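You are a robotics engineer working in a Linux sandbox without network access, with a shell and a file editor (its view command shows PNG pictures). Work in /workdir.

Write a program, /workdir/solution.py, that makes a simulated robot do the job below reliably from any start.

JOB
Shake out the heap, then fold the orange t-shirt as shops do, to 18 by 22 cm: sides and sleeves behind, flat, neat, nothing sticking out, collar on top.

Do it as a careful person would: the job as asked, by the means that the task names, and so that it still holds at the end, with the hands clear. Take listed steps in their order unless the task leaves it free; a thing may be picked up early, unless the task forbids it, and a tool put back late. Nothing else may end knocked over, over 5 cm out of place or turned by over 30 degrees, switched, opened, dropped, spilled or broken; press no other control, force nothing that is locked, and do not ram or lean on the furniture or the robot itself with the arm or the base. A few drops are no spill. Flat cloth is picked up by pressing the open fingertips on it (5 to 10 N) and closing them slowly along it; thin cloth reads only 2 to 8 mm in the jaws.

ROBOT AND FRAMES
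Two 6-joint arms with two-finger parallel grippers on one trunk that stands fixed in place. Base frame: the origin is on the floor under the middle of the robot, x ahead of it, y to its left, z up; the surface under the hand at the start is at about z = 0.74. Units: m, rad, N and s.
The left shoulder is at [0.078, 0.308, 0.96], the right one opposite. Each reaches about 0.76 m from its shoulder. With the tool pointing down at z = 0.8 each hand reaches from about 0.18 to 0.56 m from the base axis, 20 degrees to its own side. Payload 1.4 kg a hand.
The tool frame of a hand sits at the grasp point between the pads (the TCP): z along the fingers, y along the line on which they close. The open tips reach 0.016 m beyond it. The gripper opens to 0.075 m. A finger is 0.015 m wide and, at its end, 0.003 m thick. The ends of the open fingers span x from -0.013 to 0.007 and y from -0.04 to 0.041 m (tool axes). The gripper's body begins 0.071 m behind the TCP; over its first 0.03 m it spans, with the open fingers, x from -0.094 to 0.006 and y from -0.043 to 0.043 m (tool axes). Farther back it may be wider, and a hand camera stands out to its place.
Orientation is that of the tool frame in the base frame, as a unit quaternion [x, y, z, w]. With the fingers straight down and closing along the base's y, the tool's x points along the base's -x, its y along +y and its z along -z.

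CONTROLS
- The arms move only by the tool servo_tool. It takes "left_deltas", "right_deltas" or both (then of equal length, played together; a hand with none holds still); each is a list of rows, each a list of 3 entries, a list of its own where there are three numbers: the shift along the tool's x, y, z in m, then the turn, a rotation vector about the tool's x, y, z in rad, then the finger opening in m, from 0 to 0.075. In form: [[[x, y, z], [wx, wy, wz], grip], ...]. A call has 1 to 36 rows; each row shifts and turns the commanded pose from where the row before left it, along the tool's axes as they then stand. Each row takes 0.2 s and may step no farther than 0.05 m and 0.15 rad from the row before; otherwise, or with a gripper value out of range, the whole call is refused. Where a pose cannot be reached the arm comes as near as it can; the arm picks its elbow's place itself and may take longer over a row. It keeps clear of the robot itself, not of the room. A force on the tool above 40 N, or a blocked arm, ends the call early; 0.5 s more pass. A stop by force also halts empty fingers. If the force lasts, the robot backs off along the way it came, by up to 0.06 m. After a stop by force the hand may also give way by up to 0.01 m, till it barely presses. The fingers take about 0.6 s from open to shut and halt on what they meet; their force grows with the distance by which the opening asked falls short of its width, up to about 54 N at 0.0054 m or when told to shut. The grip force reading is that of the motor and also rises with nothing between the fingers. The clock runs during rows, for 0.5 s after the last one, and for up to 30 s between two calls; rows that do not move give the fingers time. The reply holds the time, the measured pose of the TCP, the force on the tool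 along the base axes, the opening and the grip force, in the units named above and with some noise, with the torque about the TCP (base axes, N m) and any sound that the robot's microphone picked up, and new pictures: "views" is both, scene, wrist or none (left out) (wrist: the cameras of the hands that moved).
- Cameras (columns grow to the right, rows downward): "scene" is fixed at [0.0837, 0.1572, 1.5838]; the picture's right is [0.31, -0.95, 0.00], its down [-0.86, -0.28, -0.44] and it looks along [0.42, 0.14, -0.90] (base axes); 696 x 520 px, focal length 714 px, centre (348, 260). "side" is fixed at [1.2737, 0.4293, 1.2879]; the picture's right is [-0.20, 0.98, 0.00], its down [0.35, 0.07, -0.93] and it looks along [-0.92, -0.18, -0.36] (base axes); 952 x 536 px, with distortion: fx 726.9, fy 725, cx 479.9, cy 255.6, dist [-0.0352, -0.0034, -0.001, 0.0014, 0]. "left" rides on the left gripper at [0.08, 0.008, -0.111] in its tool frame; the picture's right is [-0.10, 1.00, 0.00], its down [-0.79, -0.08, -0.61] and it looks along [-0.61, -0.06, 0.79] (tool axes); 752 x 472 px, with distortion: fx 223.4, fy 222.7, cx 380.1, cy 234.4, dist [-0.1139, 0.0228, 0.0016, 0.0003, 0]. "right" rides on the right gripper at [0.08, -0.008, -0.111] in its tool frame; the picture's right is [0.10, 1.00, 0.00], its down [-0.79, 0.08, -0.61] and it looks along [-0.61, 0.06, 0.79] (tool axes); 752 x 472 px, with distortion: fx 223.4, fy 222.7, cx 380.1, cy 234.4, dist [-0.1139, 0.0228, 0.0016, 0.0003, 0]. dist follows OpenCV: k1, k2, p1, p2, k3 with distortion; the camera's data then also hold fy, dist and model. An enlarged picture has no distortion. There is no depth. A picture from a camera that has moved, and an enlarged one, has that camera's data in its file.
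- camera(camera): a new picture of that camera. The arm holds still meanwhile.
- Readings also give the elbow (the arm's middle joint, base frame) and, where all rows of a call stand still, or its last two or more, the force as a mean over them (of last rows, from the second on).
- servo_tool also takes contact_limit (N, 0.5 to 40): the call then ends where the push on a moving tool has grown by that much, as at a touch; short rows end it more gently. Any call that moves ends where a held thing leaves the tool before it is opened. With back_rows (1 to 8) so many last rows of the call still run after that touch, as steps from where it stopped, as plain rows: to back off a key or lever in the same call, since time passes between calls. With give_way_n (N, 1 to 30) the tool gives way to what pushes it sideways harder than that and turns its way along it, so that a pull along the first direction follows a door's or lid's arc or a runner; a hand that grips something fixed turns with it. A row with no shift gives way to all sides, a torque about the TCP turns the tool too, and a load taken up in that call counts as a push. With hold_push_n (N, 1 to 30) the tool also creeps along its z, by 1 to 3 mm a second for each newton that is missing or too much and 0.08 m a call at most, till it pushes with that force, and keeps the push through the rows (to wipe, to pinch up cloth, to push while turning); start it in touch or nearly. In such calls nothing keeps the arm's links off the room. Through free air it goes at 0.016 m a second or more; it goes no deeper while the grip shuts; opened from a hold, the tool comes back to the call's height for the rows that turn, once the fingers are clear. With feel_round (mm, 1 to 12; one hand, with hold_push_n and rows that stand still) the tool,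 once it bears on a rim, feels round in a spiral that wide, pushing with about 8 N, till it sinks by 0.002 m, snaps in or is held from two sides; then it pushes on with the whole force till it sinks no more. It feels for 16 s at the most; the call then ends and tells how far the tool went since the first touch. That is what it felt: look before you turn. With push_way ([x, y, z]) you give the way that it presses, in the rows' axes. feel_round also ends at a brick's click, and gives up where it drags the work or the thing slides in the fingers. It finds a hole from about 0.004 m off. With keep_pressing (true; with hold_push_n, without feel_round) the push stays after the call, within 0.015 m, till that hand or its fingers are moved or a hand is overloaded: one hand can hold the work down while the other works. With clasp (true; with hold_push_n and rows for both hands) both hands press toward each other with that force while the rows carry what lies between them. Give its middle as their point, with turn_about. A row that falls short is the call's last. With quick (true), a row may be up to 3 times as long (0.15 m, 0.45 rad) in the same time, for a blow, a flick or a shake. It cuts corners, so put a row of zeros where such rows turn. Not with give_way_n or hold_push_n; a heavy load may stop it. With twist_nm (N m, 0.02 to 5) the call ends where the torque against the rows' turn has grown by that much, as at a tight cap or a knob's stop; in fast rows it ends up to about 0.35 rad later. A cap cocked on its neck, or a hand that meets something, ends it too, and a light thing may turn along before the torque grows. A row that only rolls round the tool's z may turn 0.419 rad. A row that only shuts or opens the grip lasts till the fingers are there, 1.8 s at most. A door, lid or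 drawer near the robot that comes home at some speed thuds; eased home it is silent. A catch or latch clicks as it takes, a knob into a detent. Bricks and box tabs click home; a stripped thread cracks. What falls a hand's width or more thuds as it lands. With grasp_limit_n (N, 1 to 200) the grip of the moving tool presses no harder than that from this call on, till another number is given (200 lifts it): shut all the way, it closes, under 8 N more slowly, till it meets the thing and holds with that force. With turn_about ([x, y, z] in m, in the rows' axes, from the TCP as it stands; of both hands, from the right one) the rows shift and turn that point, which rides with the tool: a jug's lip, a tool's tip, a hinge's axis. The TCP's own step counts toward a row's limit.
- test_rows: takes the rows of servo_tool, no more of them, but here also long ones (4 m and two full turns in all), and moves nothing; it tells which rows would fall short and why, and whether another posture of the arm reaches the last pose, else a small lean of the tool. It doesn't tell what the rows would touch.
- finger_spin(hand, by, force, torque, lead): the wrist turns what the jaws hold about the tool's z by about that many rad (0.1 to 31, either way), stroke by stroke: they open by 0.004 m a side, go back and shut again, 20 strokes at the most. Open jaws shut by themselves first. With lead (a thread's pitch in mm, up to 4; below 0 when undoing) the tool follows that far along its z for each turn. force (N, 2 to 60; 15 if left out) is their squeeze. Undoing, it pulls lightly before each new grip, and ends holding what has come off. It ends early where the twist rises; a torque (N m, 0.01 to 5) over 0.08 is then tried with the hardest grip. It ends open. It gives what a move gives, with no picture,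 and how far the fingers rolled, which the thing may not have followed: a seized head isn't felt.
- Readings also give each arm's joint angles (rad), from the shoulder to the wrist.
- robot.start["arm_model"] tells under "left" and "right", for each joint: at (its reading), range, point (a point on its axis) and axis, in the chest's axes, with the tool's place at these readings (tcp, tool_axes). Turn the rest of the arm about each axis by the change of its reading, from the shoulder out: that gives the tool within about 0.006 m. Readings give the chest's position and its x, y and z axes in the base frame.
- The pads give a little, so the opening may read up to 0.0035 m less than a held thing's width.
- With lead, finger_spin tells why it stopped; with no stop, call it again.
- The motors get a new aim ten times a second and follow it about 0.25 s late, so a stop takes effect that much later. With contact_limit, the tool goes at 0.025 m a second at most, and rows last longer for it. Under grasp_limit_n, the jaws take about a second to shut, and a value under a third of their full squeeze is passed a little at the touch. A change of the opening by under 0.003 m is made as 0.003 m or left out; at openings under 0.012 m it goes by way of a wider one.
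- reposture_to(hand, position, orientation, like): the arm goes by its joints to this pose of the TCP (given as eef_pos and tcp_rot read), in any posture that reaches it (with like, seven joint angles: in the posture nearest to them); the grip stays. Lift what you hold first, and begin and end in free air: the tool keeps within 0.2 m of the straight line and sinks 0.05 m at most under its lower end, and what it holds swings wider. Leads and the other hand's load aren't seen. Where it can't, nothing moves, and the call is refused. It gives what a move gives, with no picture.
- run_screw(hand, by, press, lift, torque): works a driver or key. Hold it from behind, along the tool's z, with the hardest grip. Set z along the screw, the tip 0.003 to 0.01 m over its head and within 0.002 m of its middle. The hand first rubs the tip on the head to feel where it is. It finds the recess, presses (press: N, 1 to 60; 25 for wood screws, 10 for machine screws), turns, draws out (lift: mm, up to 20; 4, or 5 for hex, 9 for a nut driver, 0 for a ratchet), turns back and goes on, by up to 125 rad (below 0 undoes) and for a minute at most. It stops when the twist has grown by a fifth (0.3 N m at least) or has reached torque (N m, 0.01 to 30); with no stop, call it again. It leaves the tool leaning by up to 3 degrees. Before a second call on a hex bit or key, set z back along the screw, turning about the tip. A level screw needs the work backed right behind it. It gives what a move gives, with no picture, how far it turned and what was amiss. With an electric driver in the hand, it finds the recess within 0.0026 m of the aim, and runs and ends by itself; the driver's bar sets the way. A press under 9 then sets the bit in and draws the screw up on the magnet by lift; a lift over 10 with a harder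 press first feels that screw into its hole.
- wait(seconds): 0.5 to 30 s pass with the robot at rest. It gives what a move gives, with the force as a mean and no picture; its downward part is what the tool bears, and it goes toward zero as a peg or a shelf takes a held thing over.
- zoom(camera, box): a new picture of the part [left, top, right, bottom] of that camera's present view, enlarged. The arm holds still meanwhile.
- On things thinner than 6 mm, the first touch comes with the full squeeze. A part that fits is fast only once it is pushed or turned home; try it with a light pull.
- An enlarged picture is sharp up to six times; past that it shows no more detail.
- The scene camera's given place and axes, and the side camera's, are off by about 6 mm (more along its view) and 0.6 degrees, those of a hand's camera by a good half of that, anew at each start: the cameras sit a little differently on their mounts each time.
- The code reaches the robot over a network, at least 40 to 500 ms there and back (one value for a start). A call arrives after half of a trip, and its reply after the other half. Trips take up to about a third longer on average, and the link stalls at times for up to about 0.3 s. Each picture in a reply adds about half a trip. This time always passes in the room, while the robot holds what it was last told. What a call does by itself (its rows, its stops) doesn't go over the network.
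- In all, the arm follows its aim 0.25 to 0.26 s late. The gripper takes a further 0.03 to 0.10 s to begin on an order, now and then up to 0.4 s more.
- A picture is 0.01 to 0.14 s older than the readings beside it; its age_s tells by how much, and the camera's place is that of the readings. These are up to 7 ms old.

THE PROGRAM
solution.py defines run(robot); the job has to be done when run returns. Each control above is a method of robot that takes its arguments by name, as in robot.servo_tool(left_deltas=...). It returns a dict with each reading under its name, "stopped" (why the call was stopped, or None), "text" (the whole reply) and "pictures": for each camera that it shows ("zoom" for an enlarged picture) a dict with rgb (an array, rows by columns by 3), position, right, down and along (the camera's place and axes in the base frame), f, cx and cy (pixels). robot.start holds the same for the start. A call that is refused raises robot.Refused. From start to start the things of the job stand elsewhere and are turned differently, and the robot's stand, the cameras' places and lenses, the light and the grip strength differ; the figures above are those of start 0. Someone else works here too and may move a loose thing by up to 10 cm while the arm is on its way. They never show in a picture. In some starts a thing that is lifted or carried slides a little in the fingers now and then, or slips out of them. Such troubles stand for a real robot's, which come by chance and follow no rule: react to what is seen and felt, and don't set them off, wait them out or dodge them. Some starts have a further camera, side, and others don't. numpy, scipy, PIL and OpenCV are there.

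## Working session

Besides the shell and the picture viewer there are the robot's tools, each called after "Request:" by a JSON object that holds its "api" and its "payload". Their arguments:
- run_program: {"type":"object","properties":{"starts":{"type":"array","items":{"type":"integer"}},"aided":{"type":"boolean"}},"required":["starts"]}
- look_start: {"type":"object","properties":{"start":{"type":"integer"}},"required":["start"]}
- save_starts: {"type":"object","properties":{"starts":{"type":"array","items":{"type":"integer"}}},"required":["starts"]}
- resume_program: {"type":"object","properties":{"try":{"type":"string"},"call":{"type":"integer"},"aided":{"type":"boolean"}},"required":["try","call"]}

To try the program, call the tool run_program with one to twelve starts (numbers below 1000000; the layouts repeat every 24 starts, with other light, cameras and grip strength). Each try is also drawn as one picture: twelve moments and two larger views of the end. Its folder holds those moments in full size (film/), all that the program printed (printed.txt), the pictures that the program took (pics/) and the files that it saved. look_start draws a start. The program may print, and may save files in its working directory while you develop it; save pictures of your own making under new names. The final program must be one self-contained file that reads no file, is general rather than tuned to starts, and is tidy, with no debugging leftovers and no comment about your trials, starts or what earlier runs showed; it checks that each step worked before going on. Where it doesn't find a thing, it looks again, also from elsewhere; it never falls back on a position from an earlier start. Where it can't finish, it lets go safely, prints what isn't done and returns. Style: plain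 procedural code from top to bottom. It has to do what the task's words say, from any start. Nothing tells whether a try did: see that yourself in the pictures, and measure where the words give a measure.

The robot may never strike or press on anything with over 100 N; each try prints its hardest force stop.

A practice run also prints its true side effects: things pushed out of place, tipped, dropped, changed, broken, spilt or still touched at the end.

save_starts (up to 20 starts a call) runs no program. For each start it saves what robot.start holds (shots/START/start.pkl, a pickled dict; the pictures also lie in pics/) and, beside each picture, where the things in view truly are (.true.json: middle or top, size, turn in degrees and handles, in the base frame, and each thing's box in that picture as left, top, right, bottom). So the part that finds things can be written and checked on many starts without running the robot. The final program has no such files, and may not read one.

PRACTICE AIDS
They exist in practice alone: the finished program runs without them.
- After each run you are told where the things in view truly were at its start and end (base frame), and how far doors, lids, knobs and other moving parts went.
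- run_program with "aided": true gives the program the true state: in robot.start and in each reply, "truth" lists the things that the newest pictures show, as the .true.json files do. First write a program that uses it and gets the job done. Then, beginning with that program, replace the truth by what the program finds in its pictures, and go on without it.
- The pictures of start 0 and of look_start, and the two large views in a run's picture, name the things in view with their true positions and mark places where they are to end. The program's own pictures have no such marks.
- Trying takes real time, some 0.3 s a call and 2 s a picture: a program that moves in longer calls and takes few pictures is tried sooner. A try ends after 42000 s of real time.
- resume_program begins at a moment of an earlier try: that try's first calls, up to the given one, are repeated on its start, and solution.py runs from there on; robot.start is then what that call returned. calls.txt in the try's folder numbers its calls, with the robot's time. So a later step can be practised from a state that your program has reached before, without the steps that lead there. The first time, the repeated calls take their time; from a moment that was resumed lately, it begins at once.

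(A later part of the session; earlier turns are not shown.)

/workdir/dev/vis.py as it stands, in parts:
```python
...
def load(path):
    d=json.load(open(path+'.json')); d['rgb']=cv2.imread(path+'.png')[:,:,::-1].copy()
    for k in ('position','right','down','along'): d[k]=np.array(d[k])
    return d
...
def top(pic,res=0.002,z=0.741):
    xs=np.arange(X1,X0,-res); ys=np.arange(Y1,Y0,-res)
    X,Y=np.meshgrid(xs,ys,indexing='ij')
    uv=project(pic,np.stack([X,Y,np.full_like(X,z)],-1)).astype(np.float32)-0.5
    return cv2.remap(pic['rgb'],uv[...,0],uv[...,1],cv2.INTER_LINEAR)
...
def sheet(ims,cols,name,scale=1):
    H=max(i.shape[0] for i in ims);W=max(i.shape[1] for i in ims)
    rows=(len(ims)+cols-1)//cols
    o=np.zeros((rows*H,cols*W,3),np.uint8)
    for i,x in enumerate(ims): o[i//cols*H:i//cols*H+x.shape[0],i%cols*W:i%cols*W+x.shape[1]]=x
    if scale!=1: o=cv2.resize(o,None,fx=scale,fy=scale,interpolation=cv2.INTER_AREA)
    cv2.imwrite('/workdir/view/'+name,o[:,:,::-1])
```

View /workdir/view/a.png

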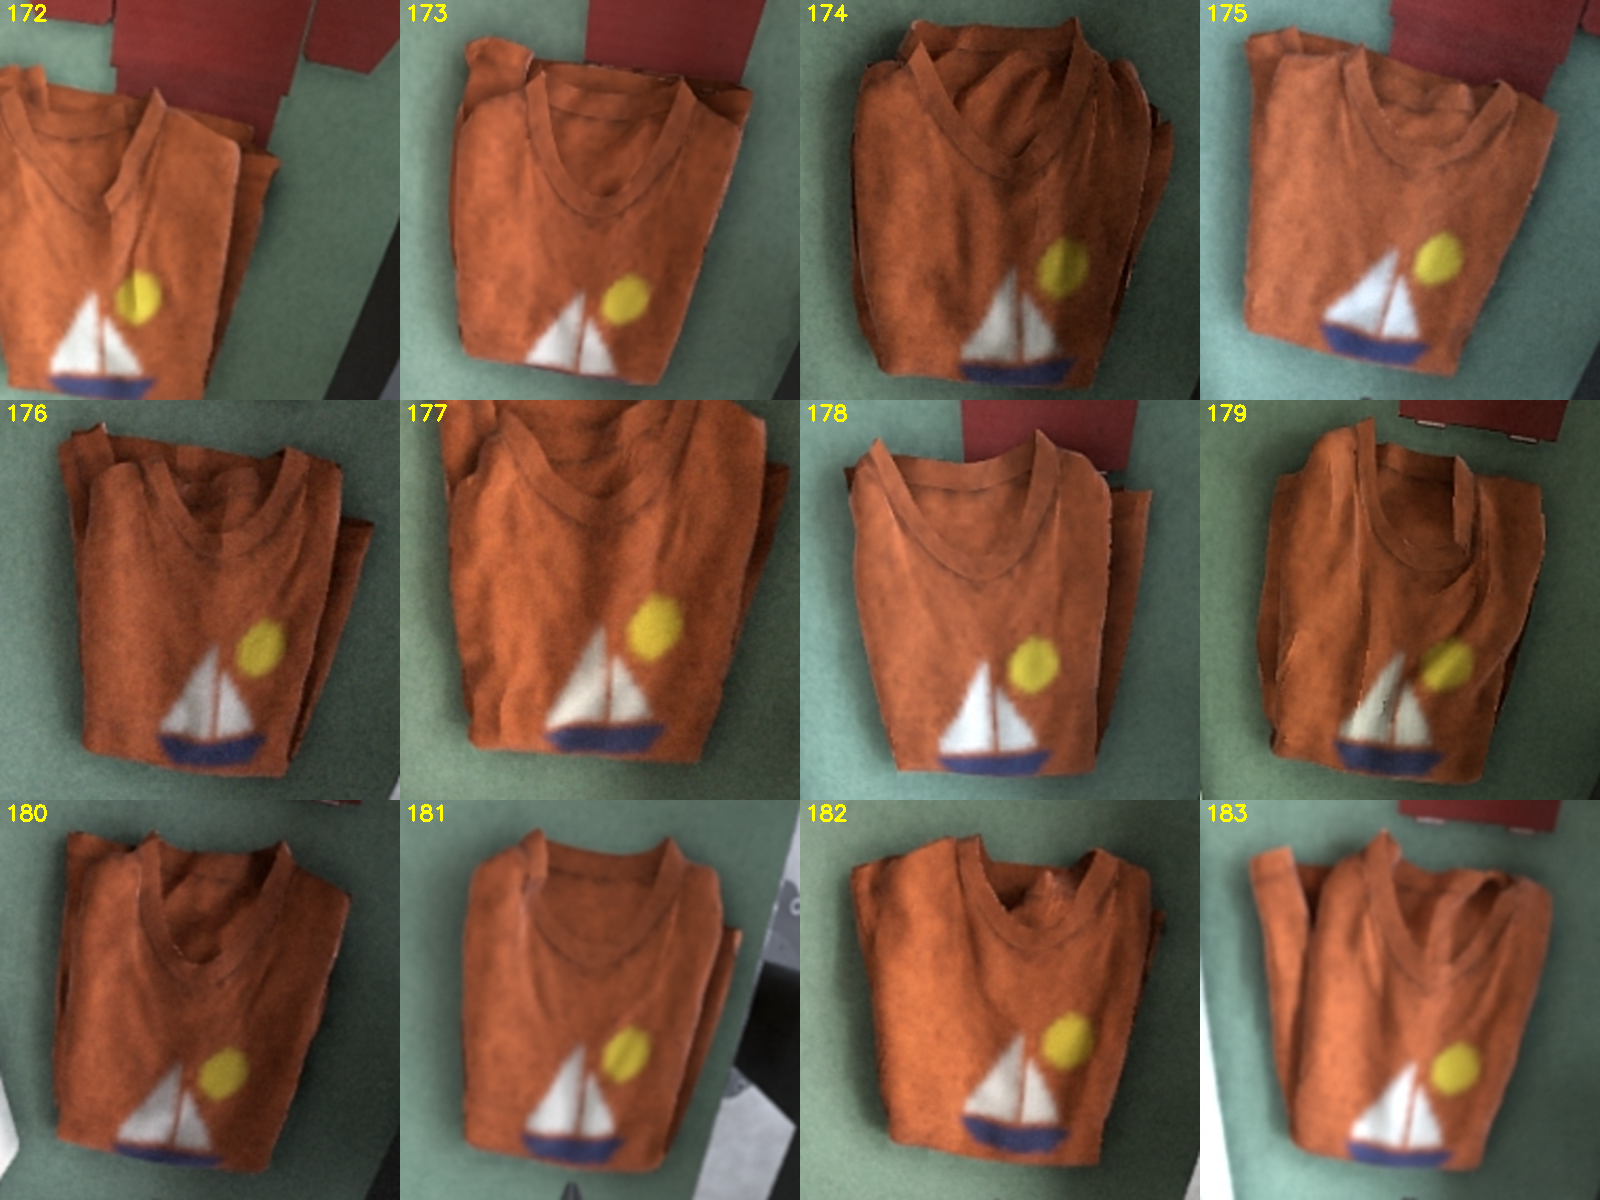

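```bash
cd /workdir/runs; head -5 038_start175/calls.txt | cut -c1-300; grep -n -i -E "stop|force|thud|left the|slip|refus" 038_start*/calls.txt | cut -c1-260 | head -40
```

```text
1 2.5 s servo_tool
2 5.4 s servo_tool
3 12.0 s servo_tool
4 15.3 s servo_tool
5 19.9 s servo_tool
```

View /workdir/runs/038_start176/film.png

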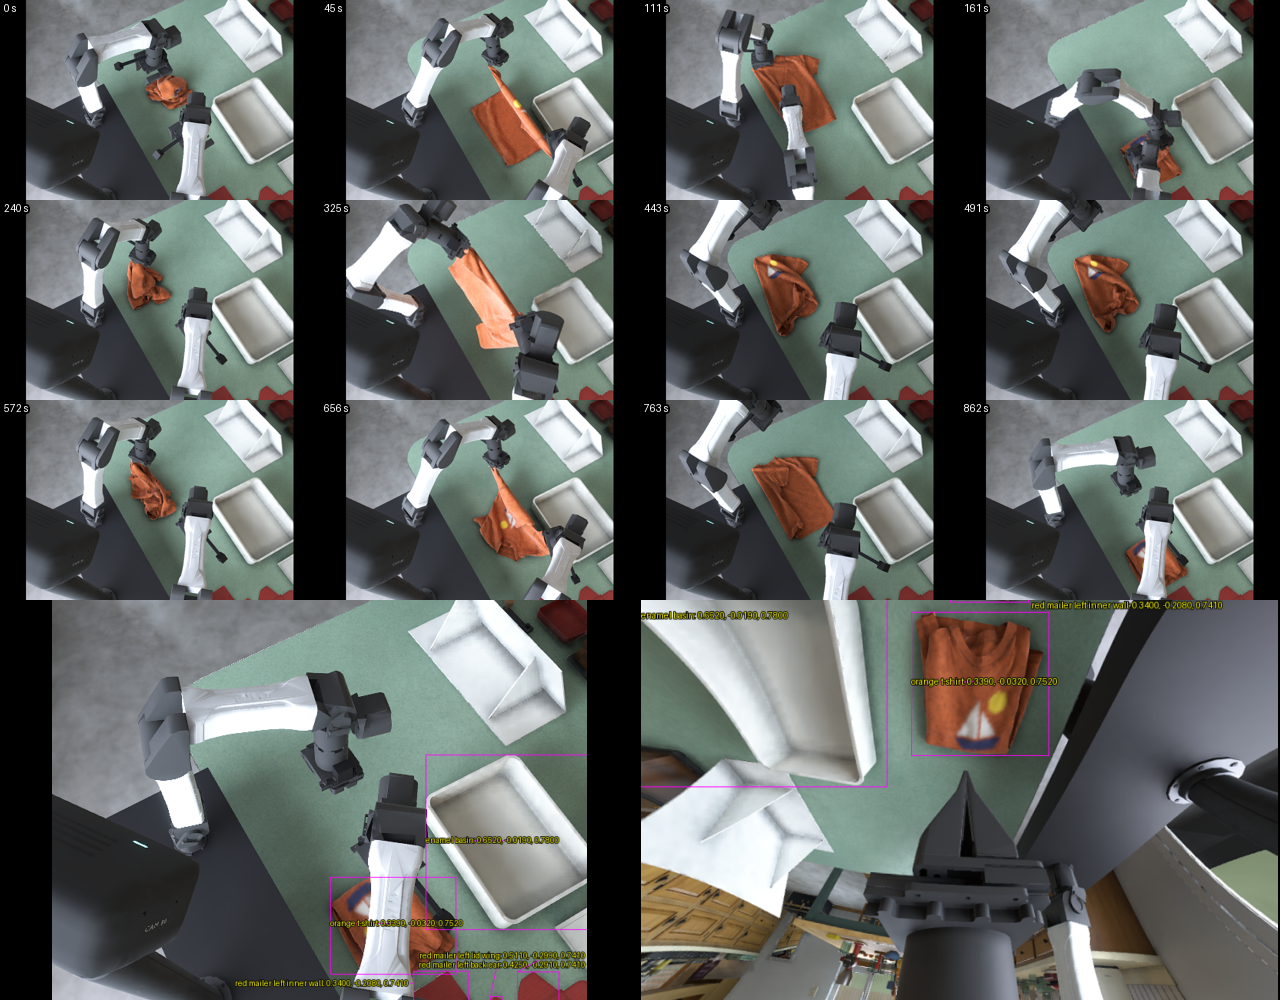

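View /workdir/runs/038_start175/film.png

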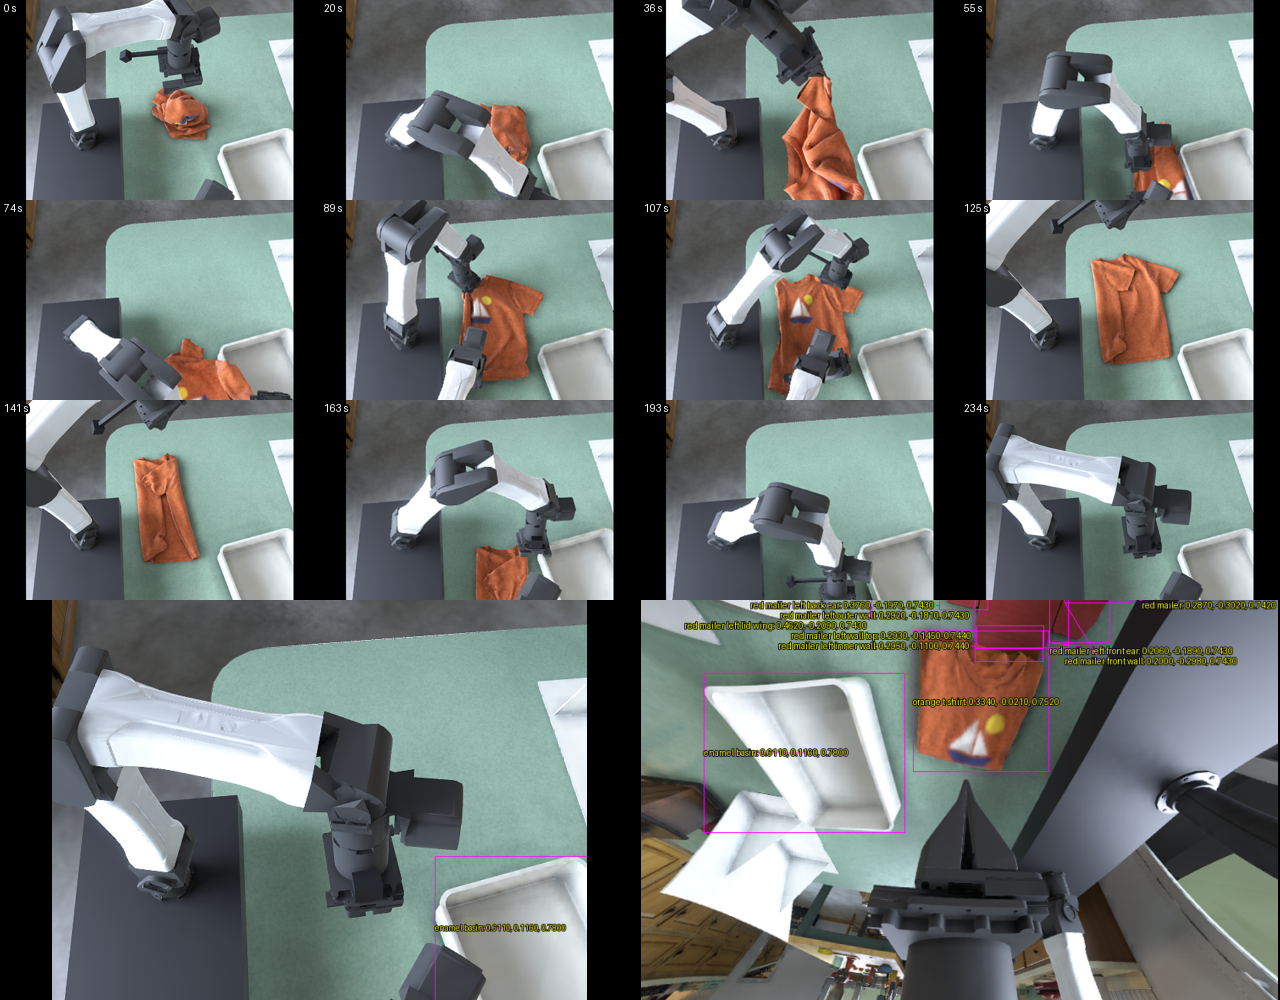

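```bash
cd /workdir/runs; tail -22 038_start175/calls.txt; ls 038_start175/pics | grep png | tail -24 | tr '\n' ' '; echo; tail -14 038_start173/calls.txt;  ls 038_start173/pics | grep png | tail -16 | tr '\n' ' '; echo; for s in 172 176 182; do echo $s; ls 038_start$s/pics | grep scene.png | tr '\n' ' '; echo; done
```

```text
73 172.4 s servo_tool
74 174.5 s servo_tool
75 178.4 s servo_tool
76 182.6 s servo_tool
77 184.0 s servo_tool
78 185.9 s servo_tool
79 190.3 s servo_tool
80 192.7 s servo_tool
81 195.1 s servo_tool
82 196.2 s servo_tool
83 198.5 s servo_tool
84 200.4 s servo_tool
85 204.2 s servo_tool
86 205.3 s servo_tool
87 208.3 s servo_tool
88 209.3 s servo_tool
89 211.6 s servo_tool
90 213.4 s servo_tool
91 222.1 s servo_tool
92 230.0 s servo_tool
93 232.0 s servo_tool
94 233.4 s servo_tool
078_left.png 078_right.png 078_scene.png 080_left.png 080_right.png 085_left.png 085_right.png 086_left.png 091_left.png 091_right.png 094_left.png 094_right.png 099_left.png 099_right.png 100_left.png 100_right.png 105_left.png 105_right.png 106_left.png 106_right.png 113_left.png 113_right.png 118_left.png 118_right.png 
81 209.0 s servo_tool
82 213.1 s servo_tool
83 214.6 s servo_tool
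84 216.6 s servo_tool
85 221.4 s servo_tool
86 223.8 s servo_tool
87 226.4 s servo_tool
88 227.6 s servo_tool
89 230.2 s servo_tool
90 232.1 s servo_tool
91 240.7 s servo_tool
92 248.6 s servo_tool
93 250.7 s servo_tool
94 252.2 s servo_tool
094_left.png 094_right.png 099_left.png 099_right.png 101_left.png 101_right.png 106_left.png 106_right.png 107_left.png 107_right.png 112_left.png 112_right.png 113_left.png 113_right.png 118_left.png 118_right.png 
172
000_scene.png 002_scene.png 009_scene.png 025_scene.png 035_scene.png 050_scene.png 065_scene.png 079_scene.png 086_scene.png 094_scene.png 103_scene.png 113_scene.png 130_scene.png 136_scene.png 147_scene.png 153_scene.png 159_scene.png 
176
000_scene.png 002_scene.png 009_scene.png 025_scene.png 036_scene.png 052_scene.png 066_scene.png 074_scene.png 076_scene.png 111_scene.png 123_scene.png 131_scene.png 139_scene.png 148_scene.png 157_scene.png 169_scene.png 179_scene.png 191_scene.png 200_scene.png 215_scene.png 221_scene.png 227_scene.png 233_scene.png 239_scene.png 245_scene.png 251_scene.png 262_scene.png 272_scene.png 283_scene.png 291_scene.png 301_scene.png 311_scene.png 322_scene.png 334_scene.png 347_scene.png 356_scene.png 370_scene.png 376_scene.png 386_scene.png 392_scene.png 398_scene.png 
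182
000_scene.png 002_scene.png 009_scene.png 022_scene.png 032_scene.png 048_scene.png 061_scene.png 074_scene.png 081_scene.png 083_scene.png 092_scene.png 101_scene.png 110_scene.png 118_scene.png 130_scene.png 141_scene.png 153_scene.png 164_scene.png 173_scene.png 186_scene.png 197_scene.png 203_scene.png 205_scene.png 
```

```bash
cd /workdir/dev; cat > story.py <<'EOF'
import sys, glob, numpy as np, cv2
from vis import *
run=sys.argv[1]; cam=sys.argv[2]; lo,hi=int(sys.argv[3]),int(sys.argv[4]); cols=int(sys.argv[5])
ims=[]
for p in sorted(glob.glob('/workdir/runs/%s/pics/*_%s.png'%(run,cam))):
    n=int(p.split('/')[-1][:3])
    if not lo<=n<=hi: continue
    pic=load(p[:-4])
    if cam=='scene':
        im=top(pic,0.002)[130:400,80:540]
        im=cv2.resize(im,None,fx=0.55,fy=0.55,interpolation=cv2.INTER_AREA)
    else:
        im=cv2.resize(pic['rgb'][0:300,130:630],None,fx=0.6,fy=0.6,interpolation=cv2.INTER_AREA)
    im=np.ascontiguousarray(im)
    cv2.putText(im,str(n),(5,16),0,0.5,(255,255,0),2)
    ims.append(im)
sheet(ims,cols,sys.argv[6] if len(sys.argv)>6 else 'a.png',1)
EOF
python story.py 038_start176 scene 0 999 6 a.png
```

```text
(no output)
```

View /workdir/view/a.png

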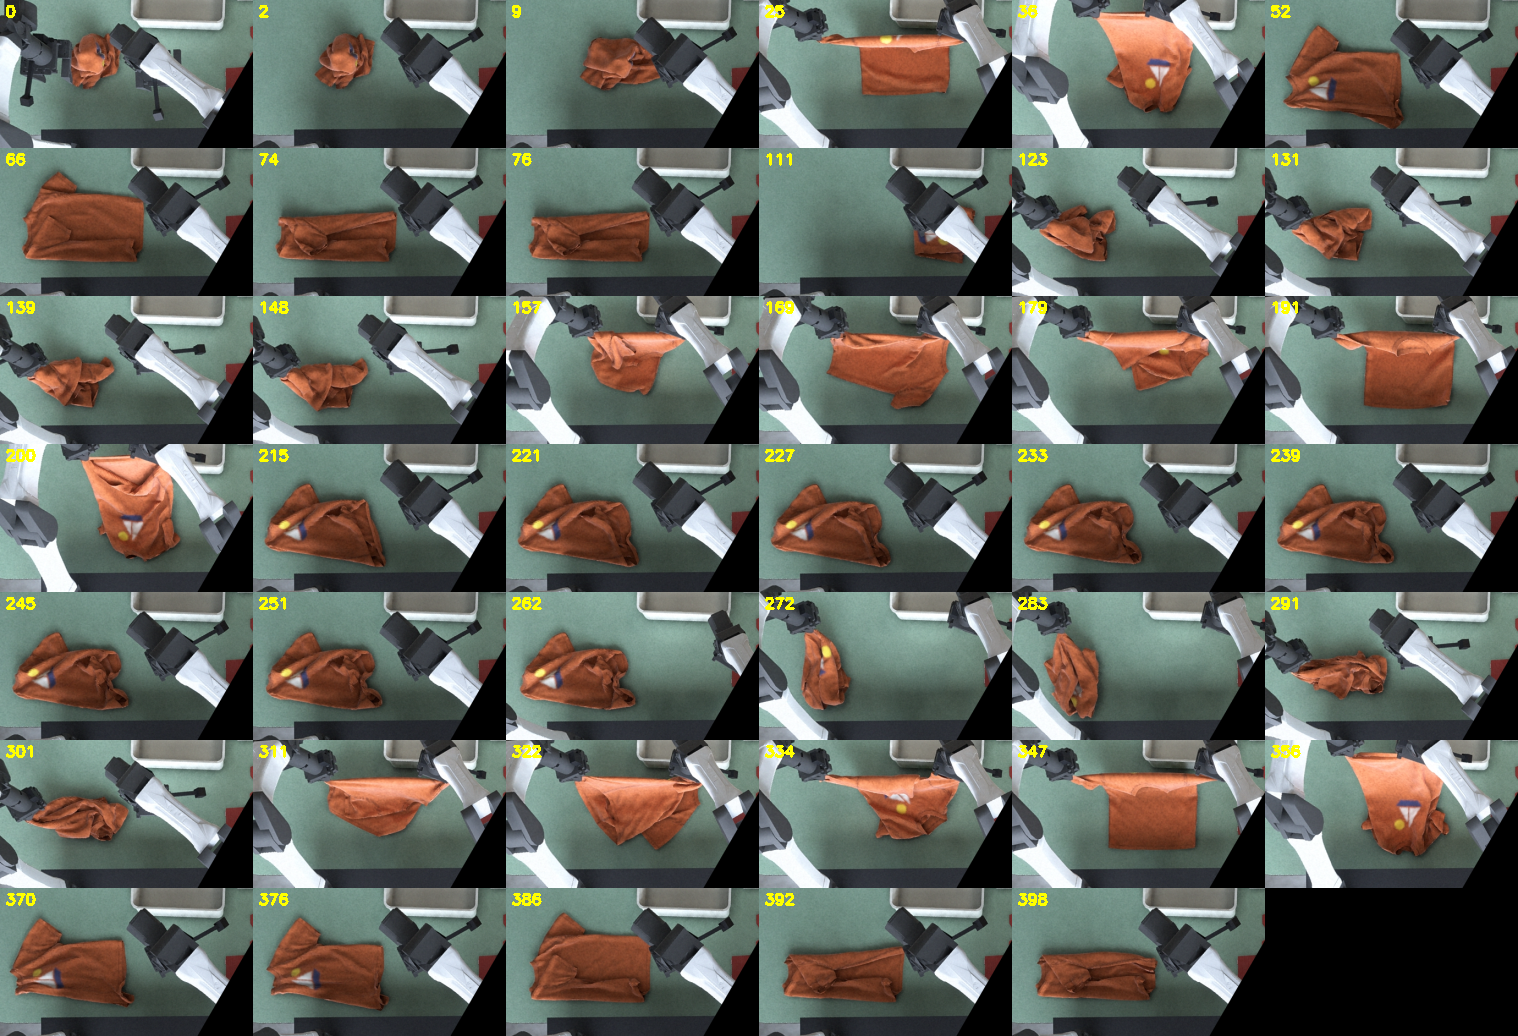

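```bash
cd /workdir/dev; python story.py 038_start172 scene 0 999 6 a.png; python story.py 038_start182 scene 0 999 6 b.png; python story.py 038_start176 right 77 112 5 c.png; python - <<'EOF'
import cv2,numpy as np
ims=[cv2.imread('/workdir/view/%s.png'%n) for n in 'ab']
W=max(i.shape[1] for i in ims)
cv2.imwrite('/workdir/view/a.png',np.vstack([np.pad(i,((0,6),(0,W-i.shape[1]),(0,0))) for i in ims]))
EOF
```

```text
(no output)
```

View /workdir/view/a.png

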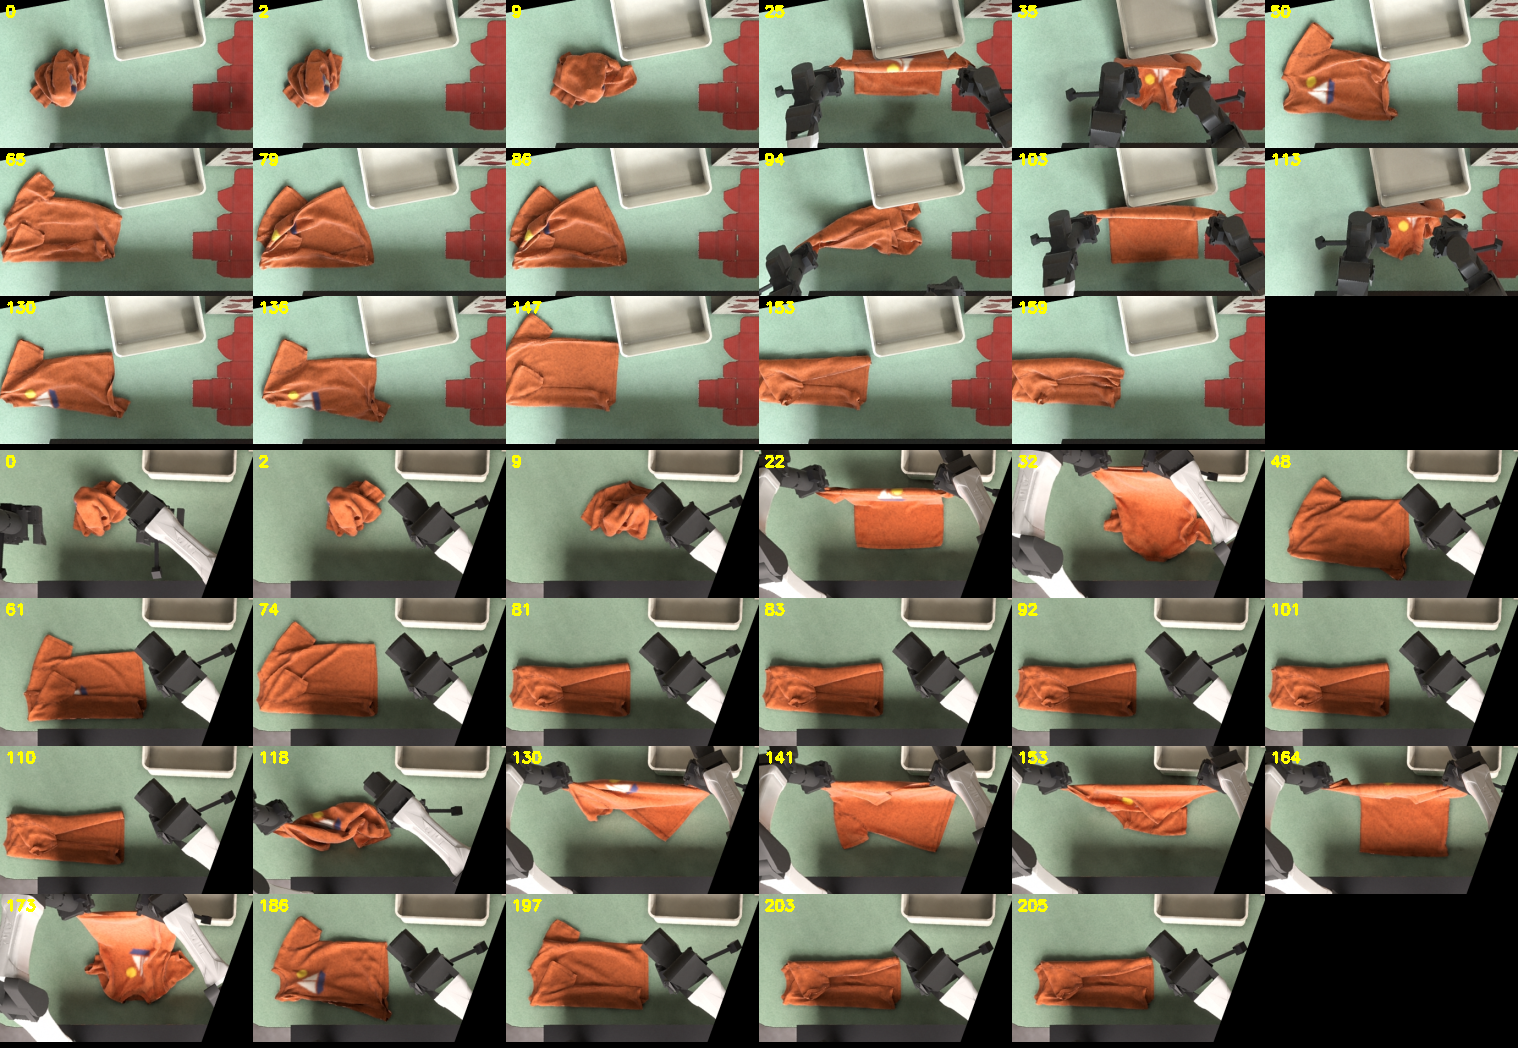

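View /workdir/view/c.png

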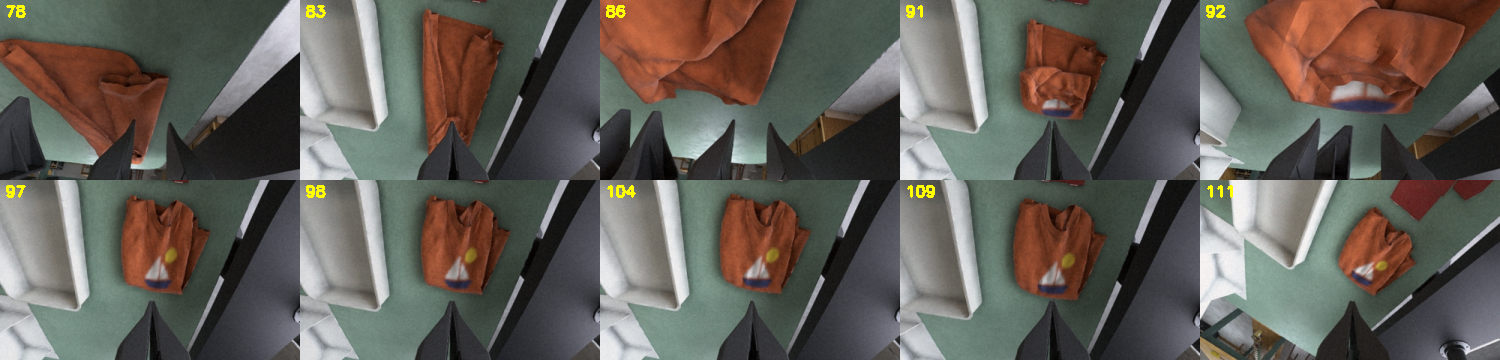

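```bash
cd /workdir/dev; ls ../runs/038_start182/pics | grep png | awk -F_ '$1>=80 && $1<=112' | tr '\n' ' '; sed -n 60,100p ../runs/038_start182/calls.txt; python story.py 038_start182 right 80 112 5 a.png; python story.py 038_start182 left 80 112 5 b.png; python - <<'EOF'
import cv2,numpy as np
ims=[cv2.imread('/workdir/view/%s.png'%n) for n in 'ab']
W=max(i.shape[1] for i in ims)
cv2.imwrite('/workdir/view/a.png',np.vstack([np.pad(i,((0,6),(0,W-i.shape[1]),(0,0))) for i in ims]))
EOF
cat exphead2.py; cat devlog.py; cat mock.py | head -80; ls
```

```text
080_left.png 080_right.png 081_left.png 081_right.png 081_scene.png 082_left.png 082_right.png 083_left.png 083_right.png 083_scene.png 085_left.png 085_right.png 091_left.png 091_right.png 092_left.png 092_right.png 092_scene.png 094_left.png 094_right.png 100_left.png 100_right.png 101_left.png 101_right.png 101_scene.png 103_left.png 103_right.png 109_left.png 109_right.png 110_left.png 110_right.png 110_scene.png 111_left.png 60 166.4 s servo_tool
61 168.0 s servo_tool
62 170.4 s servo_tool
63 172.5 s servo_tool
64 175.2 s servo_tool
65 177.5 s servo_tool
66 179.7 s servo_tool
67 182.1 s servo_tool
68 183.9 s servo_tool
69 186.9 s servo_tool
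70 188.0 s servo_tool
71 192.6 s servo_tool
72 194.6 s servo_tool
73 196.7 s servo_tool
74 199.0 s servo_tool
75 201.5 s servo_tool
76 203.4 s servo_tool
77 206.4 s servo_tool
78 207.6 s servo_tool
79 212.2 s servo_tool
80 214.2 s servo_tool
81 216.3 s servo_tool
82 218.4 s servo_tool
83 220.9 s servo_tool
84 222.9 s servo_tool
85 225.9 s servo_tool
86 227.1 s servo_tool
87 231.7 s servo_tool
88 233.8 s servo_tool
89 236.0 s servo_tool
90 239.3 s servo_tool
91 242.6 s servo_tool
92 247.4 s servo_tool
93 249.6 s servo_tool
94 250.8 s servo_tool
95 254.6 s servo_tool
96 256.6 s servo_tool
97 259.5 s servo_tool
98 263.0 s servo_tool
99 266.8 s servo_tool
100 267.8 s servo_tool


def restore(robot, src):
    R = []
    with open(src + '/views.pkl', 'rb') as f:
        try:
            while True: R.append(pickle.load(f))
        except EOFError: pass
    table.update(pickle.load(open(src + '/table.pkl', 'rb')))
    r = R[-1]
    droop.update(r['state'][0]); cast.update(r['state'][1]); shift.update(r['state'][2]); aim.update(r['aim'])
    take_readings(robot.start)


# ---- development only
import os, pickle, time
np.set_printoptions(precision=3, suppress=True, linewidth=200)
DEV = {'n': 0, 'stage': '', 't0': time.time()}
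def note(*a):
    a = [round(float(x), 4) if isinstance(x, (float, np.floating)) else x for x in a]
    with open('log.txt', 'a') as f: print(f"[{DEV['n']} t{reading.get('t',0)}]", *a, file=f)
def stage(name):
    DEV['stage'] = name
    if 'mock' in DEV: DEV['mock'].stage(name)
def startno():
    return int(os.getcwd().split('start')[-1].split('_')[0])
def tryno():
    return int(os.getcwd().split('/')[-1].split('_')[0])
class Cap(Exception): pass
class Logged:
    def __init__(s, robot):
        s.robot = robot; s.start = robot.start; s.Refused = robot.Refused
        pickle.dump(robot.start, open('start.pkl', 'wb'))
    def __getattr__(s, name):
        def call(**kw):
            t = time.time(); r = getattr(s.robot, name)(**kw); DEV['n'] += 1
            lean = dict(r, pictures={c: {k: v for k, v in p.items() if k != 'rgb'} for c, p in r.get('pictures', {}).items()})
            if 'truth' in r:
                lean['truth'] = [x for x in r['truth'] if 'shirt' in x['name']]
                if lean['truth']: DEV['truth'] = lean['truth'][0]
            with open('calls.pkl', 'ab') as f: pickle.dump((DEV['n'], name, kw, lean, time.time() - t), f)
            if time.time() - DEV['t0'] > DEV.get('cap', 13000): note('CAP'); DEV['cap'] = 1e9; raise Cap
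            if r.get('stopped'): note('STOPPED', r['stopped'])
            if 'out of reach' in r.get('text', ''): note('SHORT', r['text'][r['text'].index('out of reach') - 11:][:220].split('\n')[0])
            return r
        return call
def snap(views, mask=None, marks=(), tag=''):
    lean = [dict(v, rgb=cv2.imencode('.jpg', v['rgb'], [1, 95])[1]) for v in views]
    with open('views.pkl', 'ab') as f:
        pickle.dump(dict(n=DEV['n'], tag=DEV['stage'] + tag, views=lean, mask=None if mask is None else np.packbits(mask), marks=np.array(marks), truth=DEV.get('truth'),
                         aim=dict(aim), hands={h: measured(h) for h in aim}, state=(dict(droop), dict(cast), dict(shift))), f)
def truth():
    t = DEV.get('truth'); return np.array(t['own_corners'] + [t['neck']]) if t else np.zeros((5, 3))
def told():
    t = DEV.get('truth'); return f"open {t['lies_open']} top {t['top_z']} {truth().ravel()}" if t else ''
def held_names():
    d = np.array([np.linalg.norm(truth() - measured(h)[0], axis=1) for h in HANDS]); return [(int(x.argmin()), round(float(x.min()), 3)) for x in d]
def profile(mask, frame):
    points = local(frame, GRID[mask]); ends = np.percentile(points[:, 1], [0.2, 99.8])
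    rows = [np.percentile(points[abs(points[:, 1] - v) < 0.008, 0], [0.5, 99.5]) for v in np.linspace(ends[0] + 0.02, ends[1] - 0.05, 7)]
    note('  profile', ends, np.array(rows).T.ravel())
P = {}
def true_face_up():
    c = truth(); return float(np.sign(np.cross(c[1] - c[0], c[4] - c[0])[2]))
import sys,os,pickle,shutil,numpy as np,cv2,time
from scipy.spatial.transform import Rotation as Rot
sys.path.insert(0,'/workdir/dev'); import lib0
S=pickle.load(open('/workdir/shots/0/start.pkl','rb'))
rng=np.random.default_rng(0)
tex=cv2.GaussianBlur(rng.normal(size=(1500,1800)).astype(np.float32),(0,0),2.5); tex/=tex.std()
GROUND=np.clip(np.array([125,155,140])*(1+0.03*tex[...,None]),0,255).astype(np.uint8)
def gp(p): return np.round((np.array(p)[...,::-1]+[0.6,0.3])*1000).astype(np.int32)
XB,YB,YE=map(float,os.environ.get('BASIN','0.49,0.15,0.8').split(','))
cv2.fillPoly(GROUND,[gp([[XB,YB],[XB+.24,YB],[XB+.24,YB-.31],[XB,YB-.31]])],(240,240,240))
GROUND[:400]=60; GROUND[:,int((YE+0.6)*1000):]=60
half=np.array([[0.15,0],[0.15,0.275],[0.18,0.25],[0.24,0.322],[0.053,0.44],[0.0,0.425]])
OUT=np.vstack([half,half[-2::-1]*[-1,1]])
class Mock:
    class Refused(Exception): pass
    def __init__(s,G):
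        s.G=G; s.pose={h:[np.array(S[h+'_eef_pos']),Rot.from_quat(S[h+'_tcp_rot']).as_matrix(),0.075] for h in ('left','right')}; s.t=0; s.rays={}; s.sides=0; s.poses=[]
        s.frame=None; s.stage('survey'); s.start=s.reply(['left','right','scene'])
    def show(s,poly): s.im=GROUND.copy(); cv2.fillPoly(s.im,[gp(poly)],(220,120,70))
    def stage(s,name):
        s.name=name; s.later=None; G=s.G
        if name=='survey': s.show([[.3,.52],[.42,.47],[.47,.38],[.44,.31],[.32,.34]])
        if name=='ends': s.show([[.3,.52],[.42,.47],[.45,.36],[.38,.2],[.34,.13],[.31,.2],[.28,.35]])
        if name=='tail2': s.show([[.33,.34],[.4,.2],[.31,-.0],[.26,.2]] if s.pose['left'][0][2]>1.2 else [[.33,.28],[.4,.1],[.31,-.1],[.26,.1]])
        if name=='pair': s.show([[.26,.28],[.43,.28],[.43,-.02],[.26,-.02]])
        if name=='hem':
            s.show(G['placed'](G['frame_at']((0.72,0.11),np.pi),np.clip(OUT,[-1,.25],[1,1])))
        near=np.clip(OUT,[-.09,0],[1,1]); near[7]=[-.09,.417]; near[8]=[-.09,.3]
        strip=np.array([[.09,0],[.09,.417],[.053,.44],[0,.425],[-.053,.44],[-.09,.417],[-.09,0]])
        if name=='long': s.turns=0
        if name=='turn': s.turns+=1
        if name=='flat':
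            s.frame=G['lay_place'](0.32,(0.08,0)) if s.turns<1 else G['lay_place'](0.31,(0.08,0)) if s.turns<2 else G['lay_place'](0.33,(-0.08,0))
            if os.environ.get('FAR') and s.turns==0 and not hasattr(s,'far'): s.far=1; s.frame=G['frame_at']((0.32,0.24),np.pi/2)
            s.show(G['placed'](s.frame,near))
            if s.turns==1: cv2.fillPoly(s.im,[gp(G['placed'](s.frame,[[-.03,.2],[.03,.2],[.03,.23],[-.03,.23]]))],(230,210,70))
        if name=='far': s.later=strip.copy(); s.later[0]=[.155,0]; s.later=np.insert(s.later,1,[[.155,.1],[.09,.26]],0)
        if name=='tuck': s.later=strip
        if name=='drag': s.frame=G['frame_at']((0.328,-0.135),np.pi/2+float(os.environ.get('SKEW',0))); s.later=strip
        if name=='nudge' and s.frame[0][1]<0: s.frame=G['frame_at']((0.328,-0.135),np.pi/2); s.later=strip
        if name=='strip' and s.later is None: s.show(G['placed'](s.frame,strip))
        if name=='half': s.later=np.minimum(strip,[1,.2])
        if name=='end':
            s.later=None; s.show(G['placed'](s.frame,np.minimum(strip,[1,.22]))); cv2.fillPoly(s.im,[gp(G['placed'](s.frame,[[-.05,.1],[-.01,.1],[-.01,.14],[-.05,.14]]))],(230,210,70))
    def pic(s,c):
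        d=dict(S['pictures'][c]); H,W=d['rgb'].shape[:2]; A=np.array([d[k] for k in ('right','down','along')]).T; C=np.array(d['position'])
        if c!='scene':
            R0=Rot.from_quat(S[c+'_tcp_rot']).as_matrix(); T=s.pose[c][1]@R0.T; A=T@A; C=s.pose[c][0]+T@(C-S[c+'_eef_pos'])
        if c not in s.rays:
            uv=np.stack(np.meshgrid(np.arange(W),np.arange(H)),-1).reshape(-1,1,2)+0.5
            K=np.array([[d['f'],0,d['cx']],[0,d.get('fy',d['f']),d['cy']],[0,0,1]])
            xy=cv2.undistortPointsIter(uv,K,np.array(d.get('dist',np.zeros(5)),float),None,None,(1,30,0)).reshape(H,W,2); s.rays[c]=np.dstack([xy,np.ones((H,W))])
        v=s.rays[c]@A.T; k=(0.74-C[2])/np.minimum(v[...,2],-1e-3); g=C[:2]+v[...,:2]*k[...,None]
        d['rgb']=cv2.remap(s.im,((g[...,::-1]+[0.6,0.3])*1000).astype(np.float32),None,cv2.INTER_LINEAR)
        d['position']=C; d['right'],d['down'],d['along']=A.T; return d
    def reply(s,cams):
        if len(cams)>1 and s.pose['left'][2]==0 and s.pose['left'][0][2]>0.95 and getattr(s,'later',None) is not None: s.show(s.G['placed'](s.frame,s.later))
        r={'t':round(s.t,1),'stopped':None,'text':'','pictures':{c:s.pic(c) for c in cams}}
        for h,(p,R,g) in s.pose.items():
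            r.update({h+'_eef_pos':list(p),h+'_tcp_rot':Rot.from_matrix(R).as_quat(),h+'_width':0 if getattr(s,'empty',None)==h else max(g,0.004),h+'_finger_force':50.,h+'_elbow':[0.1,0.3 if h=='left' else -0.3,1.2],h+'_ft_force':[0,0,0]})
        l,rr=np.array(r['left_eef_pos']),np.array(r['right_eef_pos']); d=l-rr; L=np.linalg.norm(d); taut={'long':0.41,'pair':0.47,'hem':0.225,'turn':0.405}.get(s.name,9)
        if L>taut and l[2]>1: r['left_eef_pos']=l-d/L*min(L-taut,0.02)
        c=np.zeros((5,3))
        if s.name=='pair': c[:4]=[[.26,.21,.74],[.26,-.09,.74],rr,l]
        r['truth']=[dict(name='shirt',own_corners=c[:4].tolist(),neck=c[4].tolist(),lies_open=0.9,top_z=0.75)]
        return r
    def servo_tool(s,views='none',quick=False,**kw):
        hands=[h for h in s.pose if h+'_deltas' in kw]; assert len({len(kw[h+'_deltas']) for h in hands})==1
        rows=kw[hands[0]+'_deltas']; assert 1<=len(rows)<=36
        for k in range(len(rows)):
            for h in hands:
                d,w,g=kw[h+'_deltas'][k]
                assert np.linalg.norm(d)<=0.05*(1+2*quick) and np.linalg.norm(w)<=0.15*(1+2*quick) and 0<=g<=0.075,(d,w,g)
                p,R,_=s.pose[h]; s.pose[h]=[p+R@d,R@Rot.from_rotvec(w).as_matrix(),g]
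                m,q=lib0.ik(h,*s.pose[h][:2]); hull=s.pose[h][0]+s.G['HULL']@s.pose[h][1].T
                if m<0: print('UNREACHABLE',s.name,round(s.t,1),h,s.pose[h][0],round(m,2),q)
                if np.all(hull<[0.15,0.45,0.87],1).any() or hull[:,2].min()<0.745: print('HULL',s.name,round(s.t,1),h,s.pose[h][0],hull[:,2].min())
            H=[s.pose[h][0]+np.vstack([s.G['HULL'],[0,0,0]])@s.pose[h][1].T for h in s.pose]; gap=np.linalg.norm(H[0][:,None]-H[1],axis=2).min()
            if gap<(0.015 if s.name in ('drag','half','end','unroll') else 0.045): print('CLOSE',s.name,round(s.t,1),round(gap,3))
        s.poses.append((s.name,{h:list(p) for h,p in s.pose.items()}))
ba1.pkl
ba11.pkl
ba16.pkl
ba2.pkl
ba20.pkl
ba3.pkl
ba6.pkl
ba7.pkl
build.py
c1.py
c2.py
c3.py
c3_1.txt
c3_11.txt
c3_16.txt
c3_20.txt
c3_3.txt
c3_6.txt
c3_7.txt
c4.py
c5.py
calib0.py
cl.py
clear.py
close.py
col.py
core.py
core14.py
core15.py
core16.py
core17.py
core27.py
core29.py
core31.py
core32.py
core33.py
core34.py
core5.py
devlog.py
e32.py
e33.py
e34.py
e35.py
e36.py
ed30.py
edit.py
ends.py
exp10.py
exp11.py
exp12.py
exp13.py
exp14.py
exp15.py
exp16.py
exp17.py
exp18.py
exp19.py
exp2.py
exp3.py
exp4.py
exp5.py
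exp6.py
exp7.py
exp8a.py
exp9.py
exphead.py
exphead2.py
final.py
final034.py
first.py
hands.py
hands14.py
hands15.py
hands16.py
hands17.py
hands27.py
hands29.py
hands31.py
hands32.py
hands33.py
hands34.py
hands6.py
hi.py
hp.py
job.py
job14.py
job15.py
job16.py
job17.py
job27.py
job29.py
job31.py
job32.py
job33.py
job34.py
kin.py
lib0.py
longs.py
mock.py
mockr.py
ov.sh
pairs.py
peak.py
pk.py
pr.py
raw.py
rolled.pkl
rolled.py
sag.py
sh.py
sn.py
snaps.py
sol034.py
story.py
t1.py
t10.py
t11.py
t12.py
t13.py
t14.py
t15.py
t2.py
t3.py
t4.py
t5.py
t6.py
t7.py
t8.py
t9.py
tl.py
tmp1.py
tmp2.py
tmp3.py
tw.py
vis.py
```

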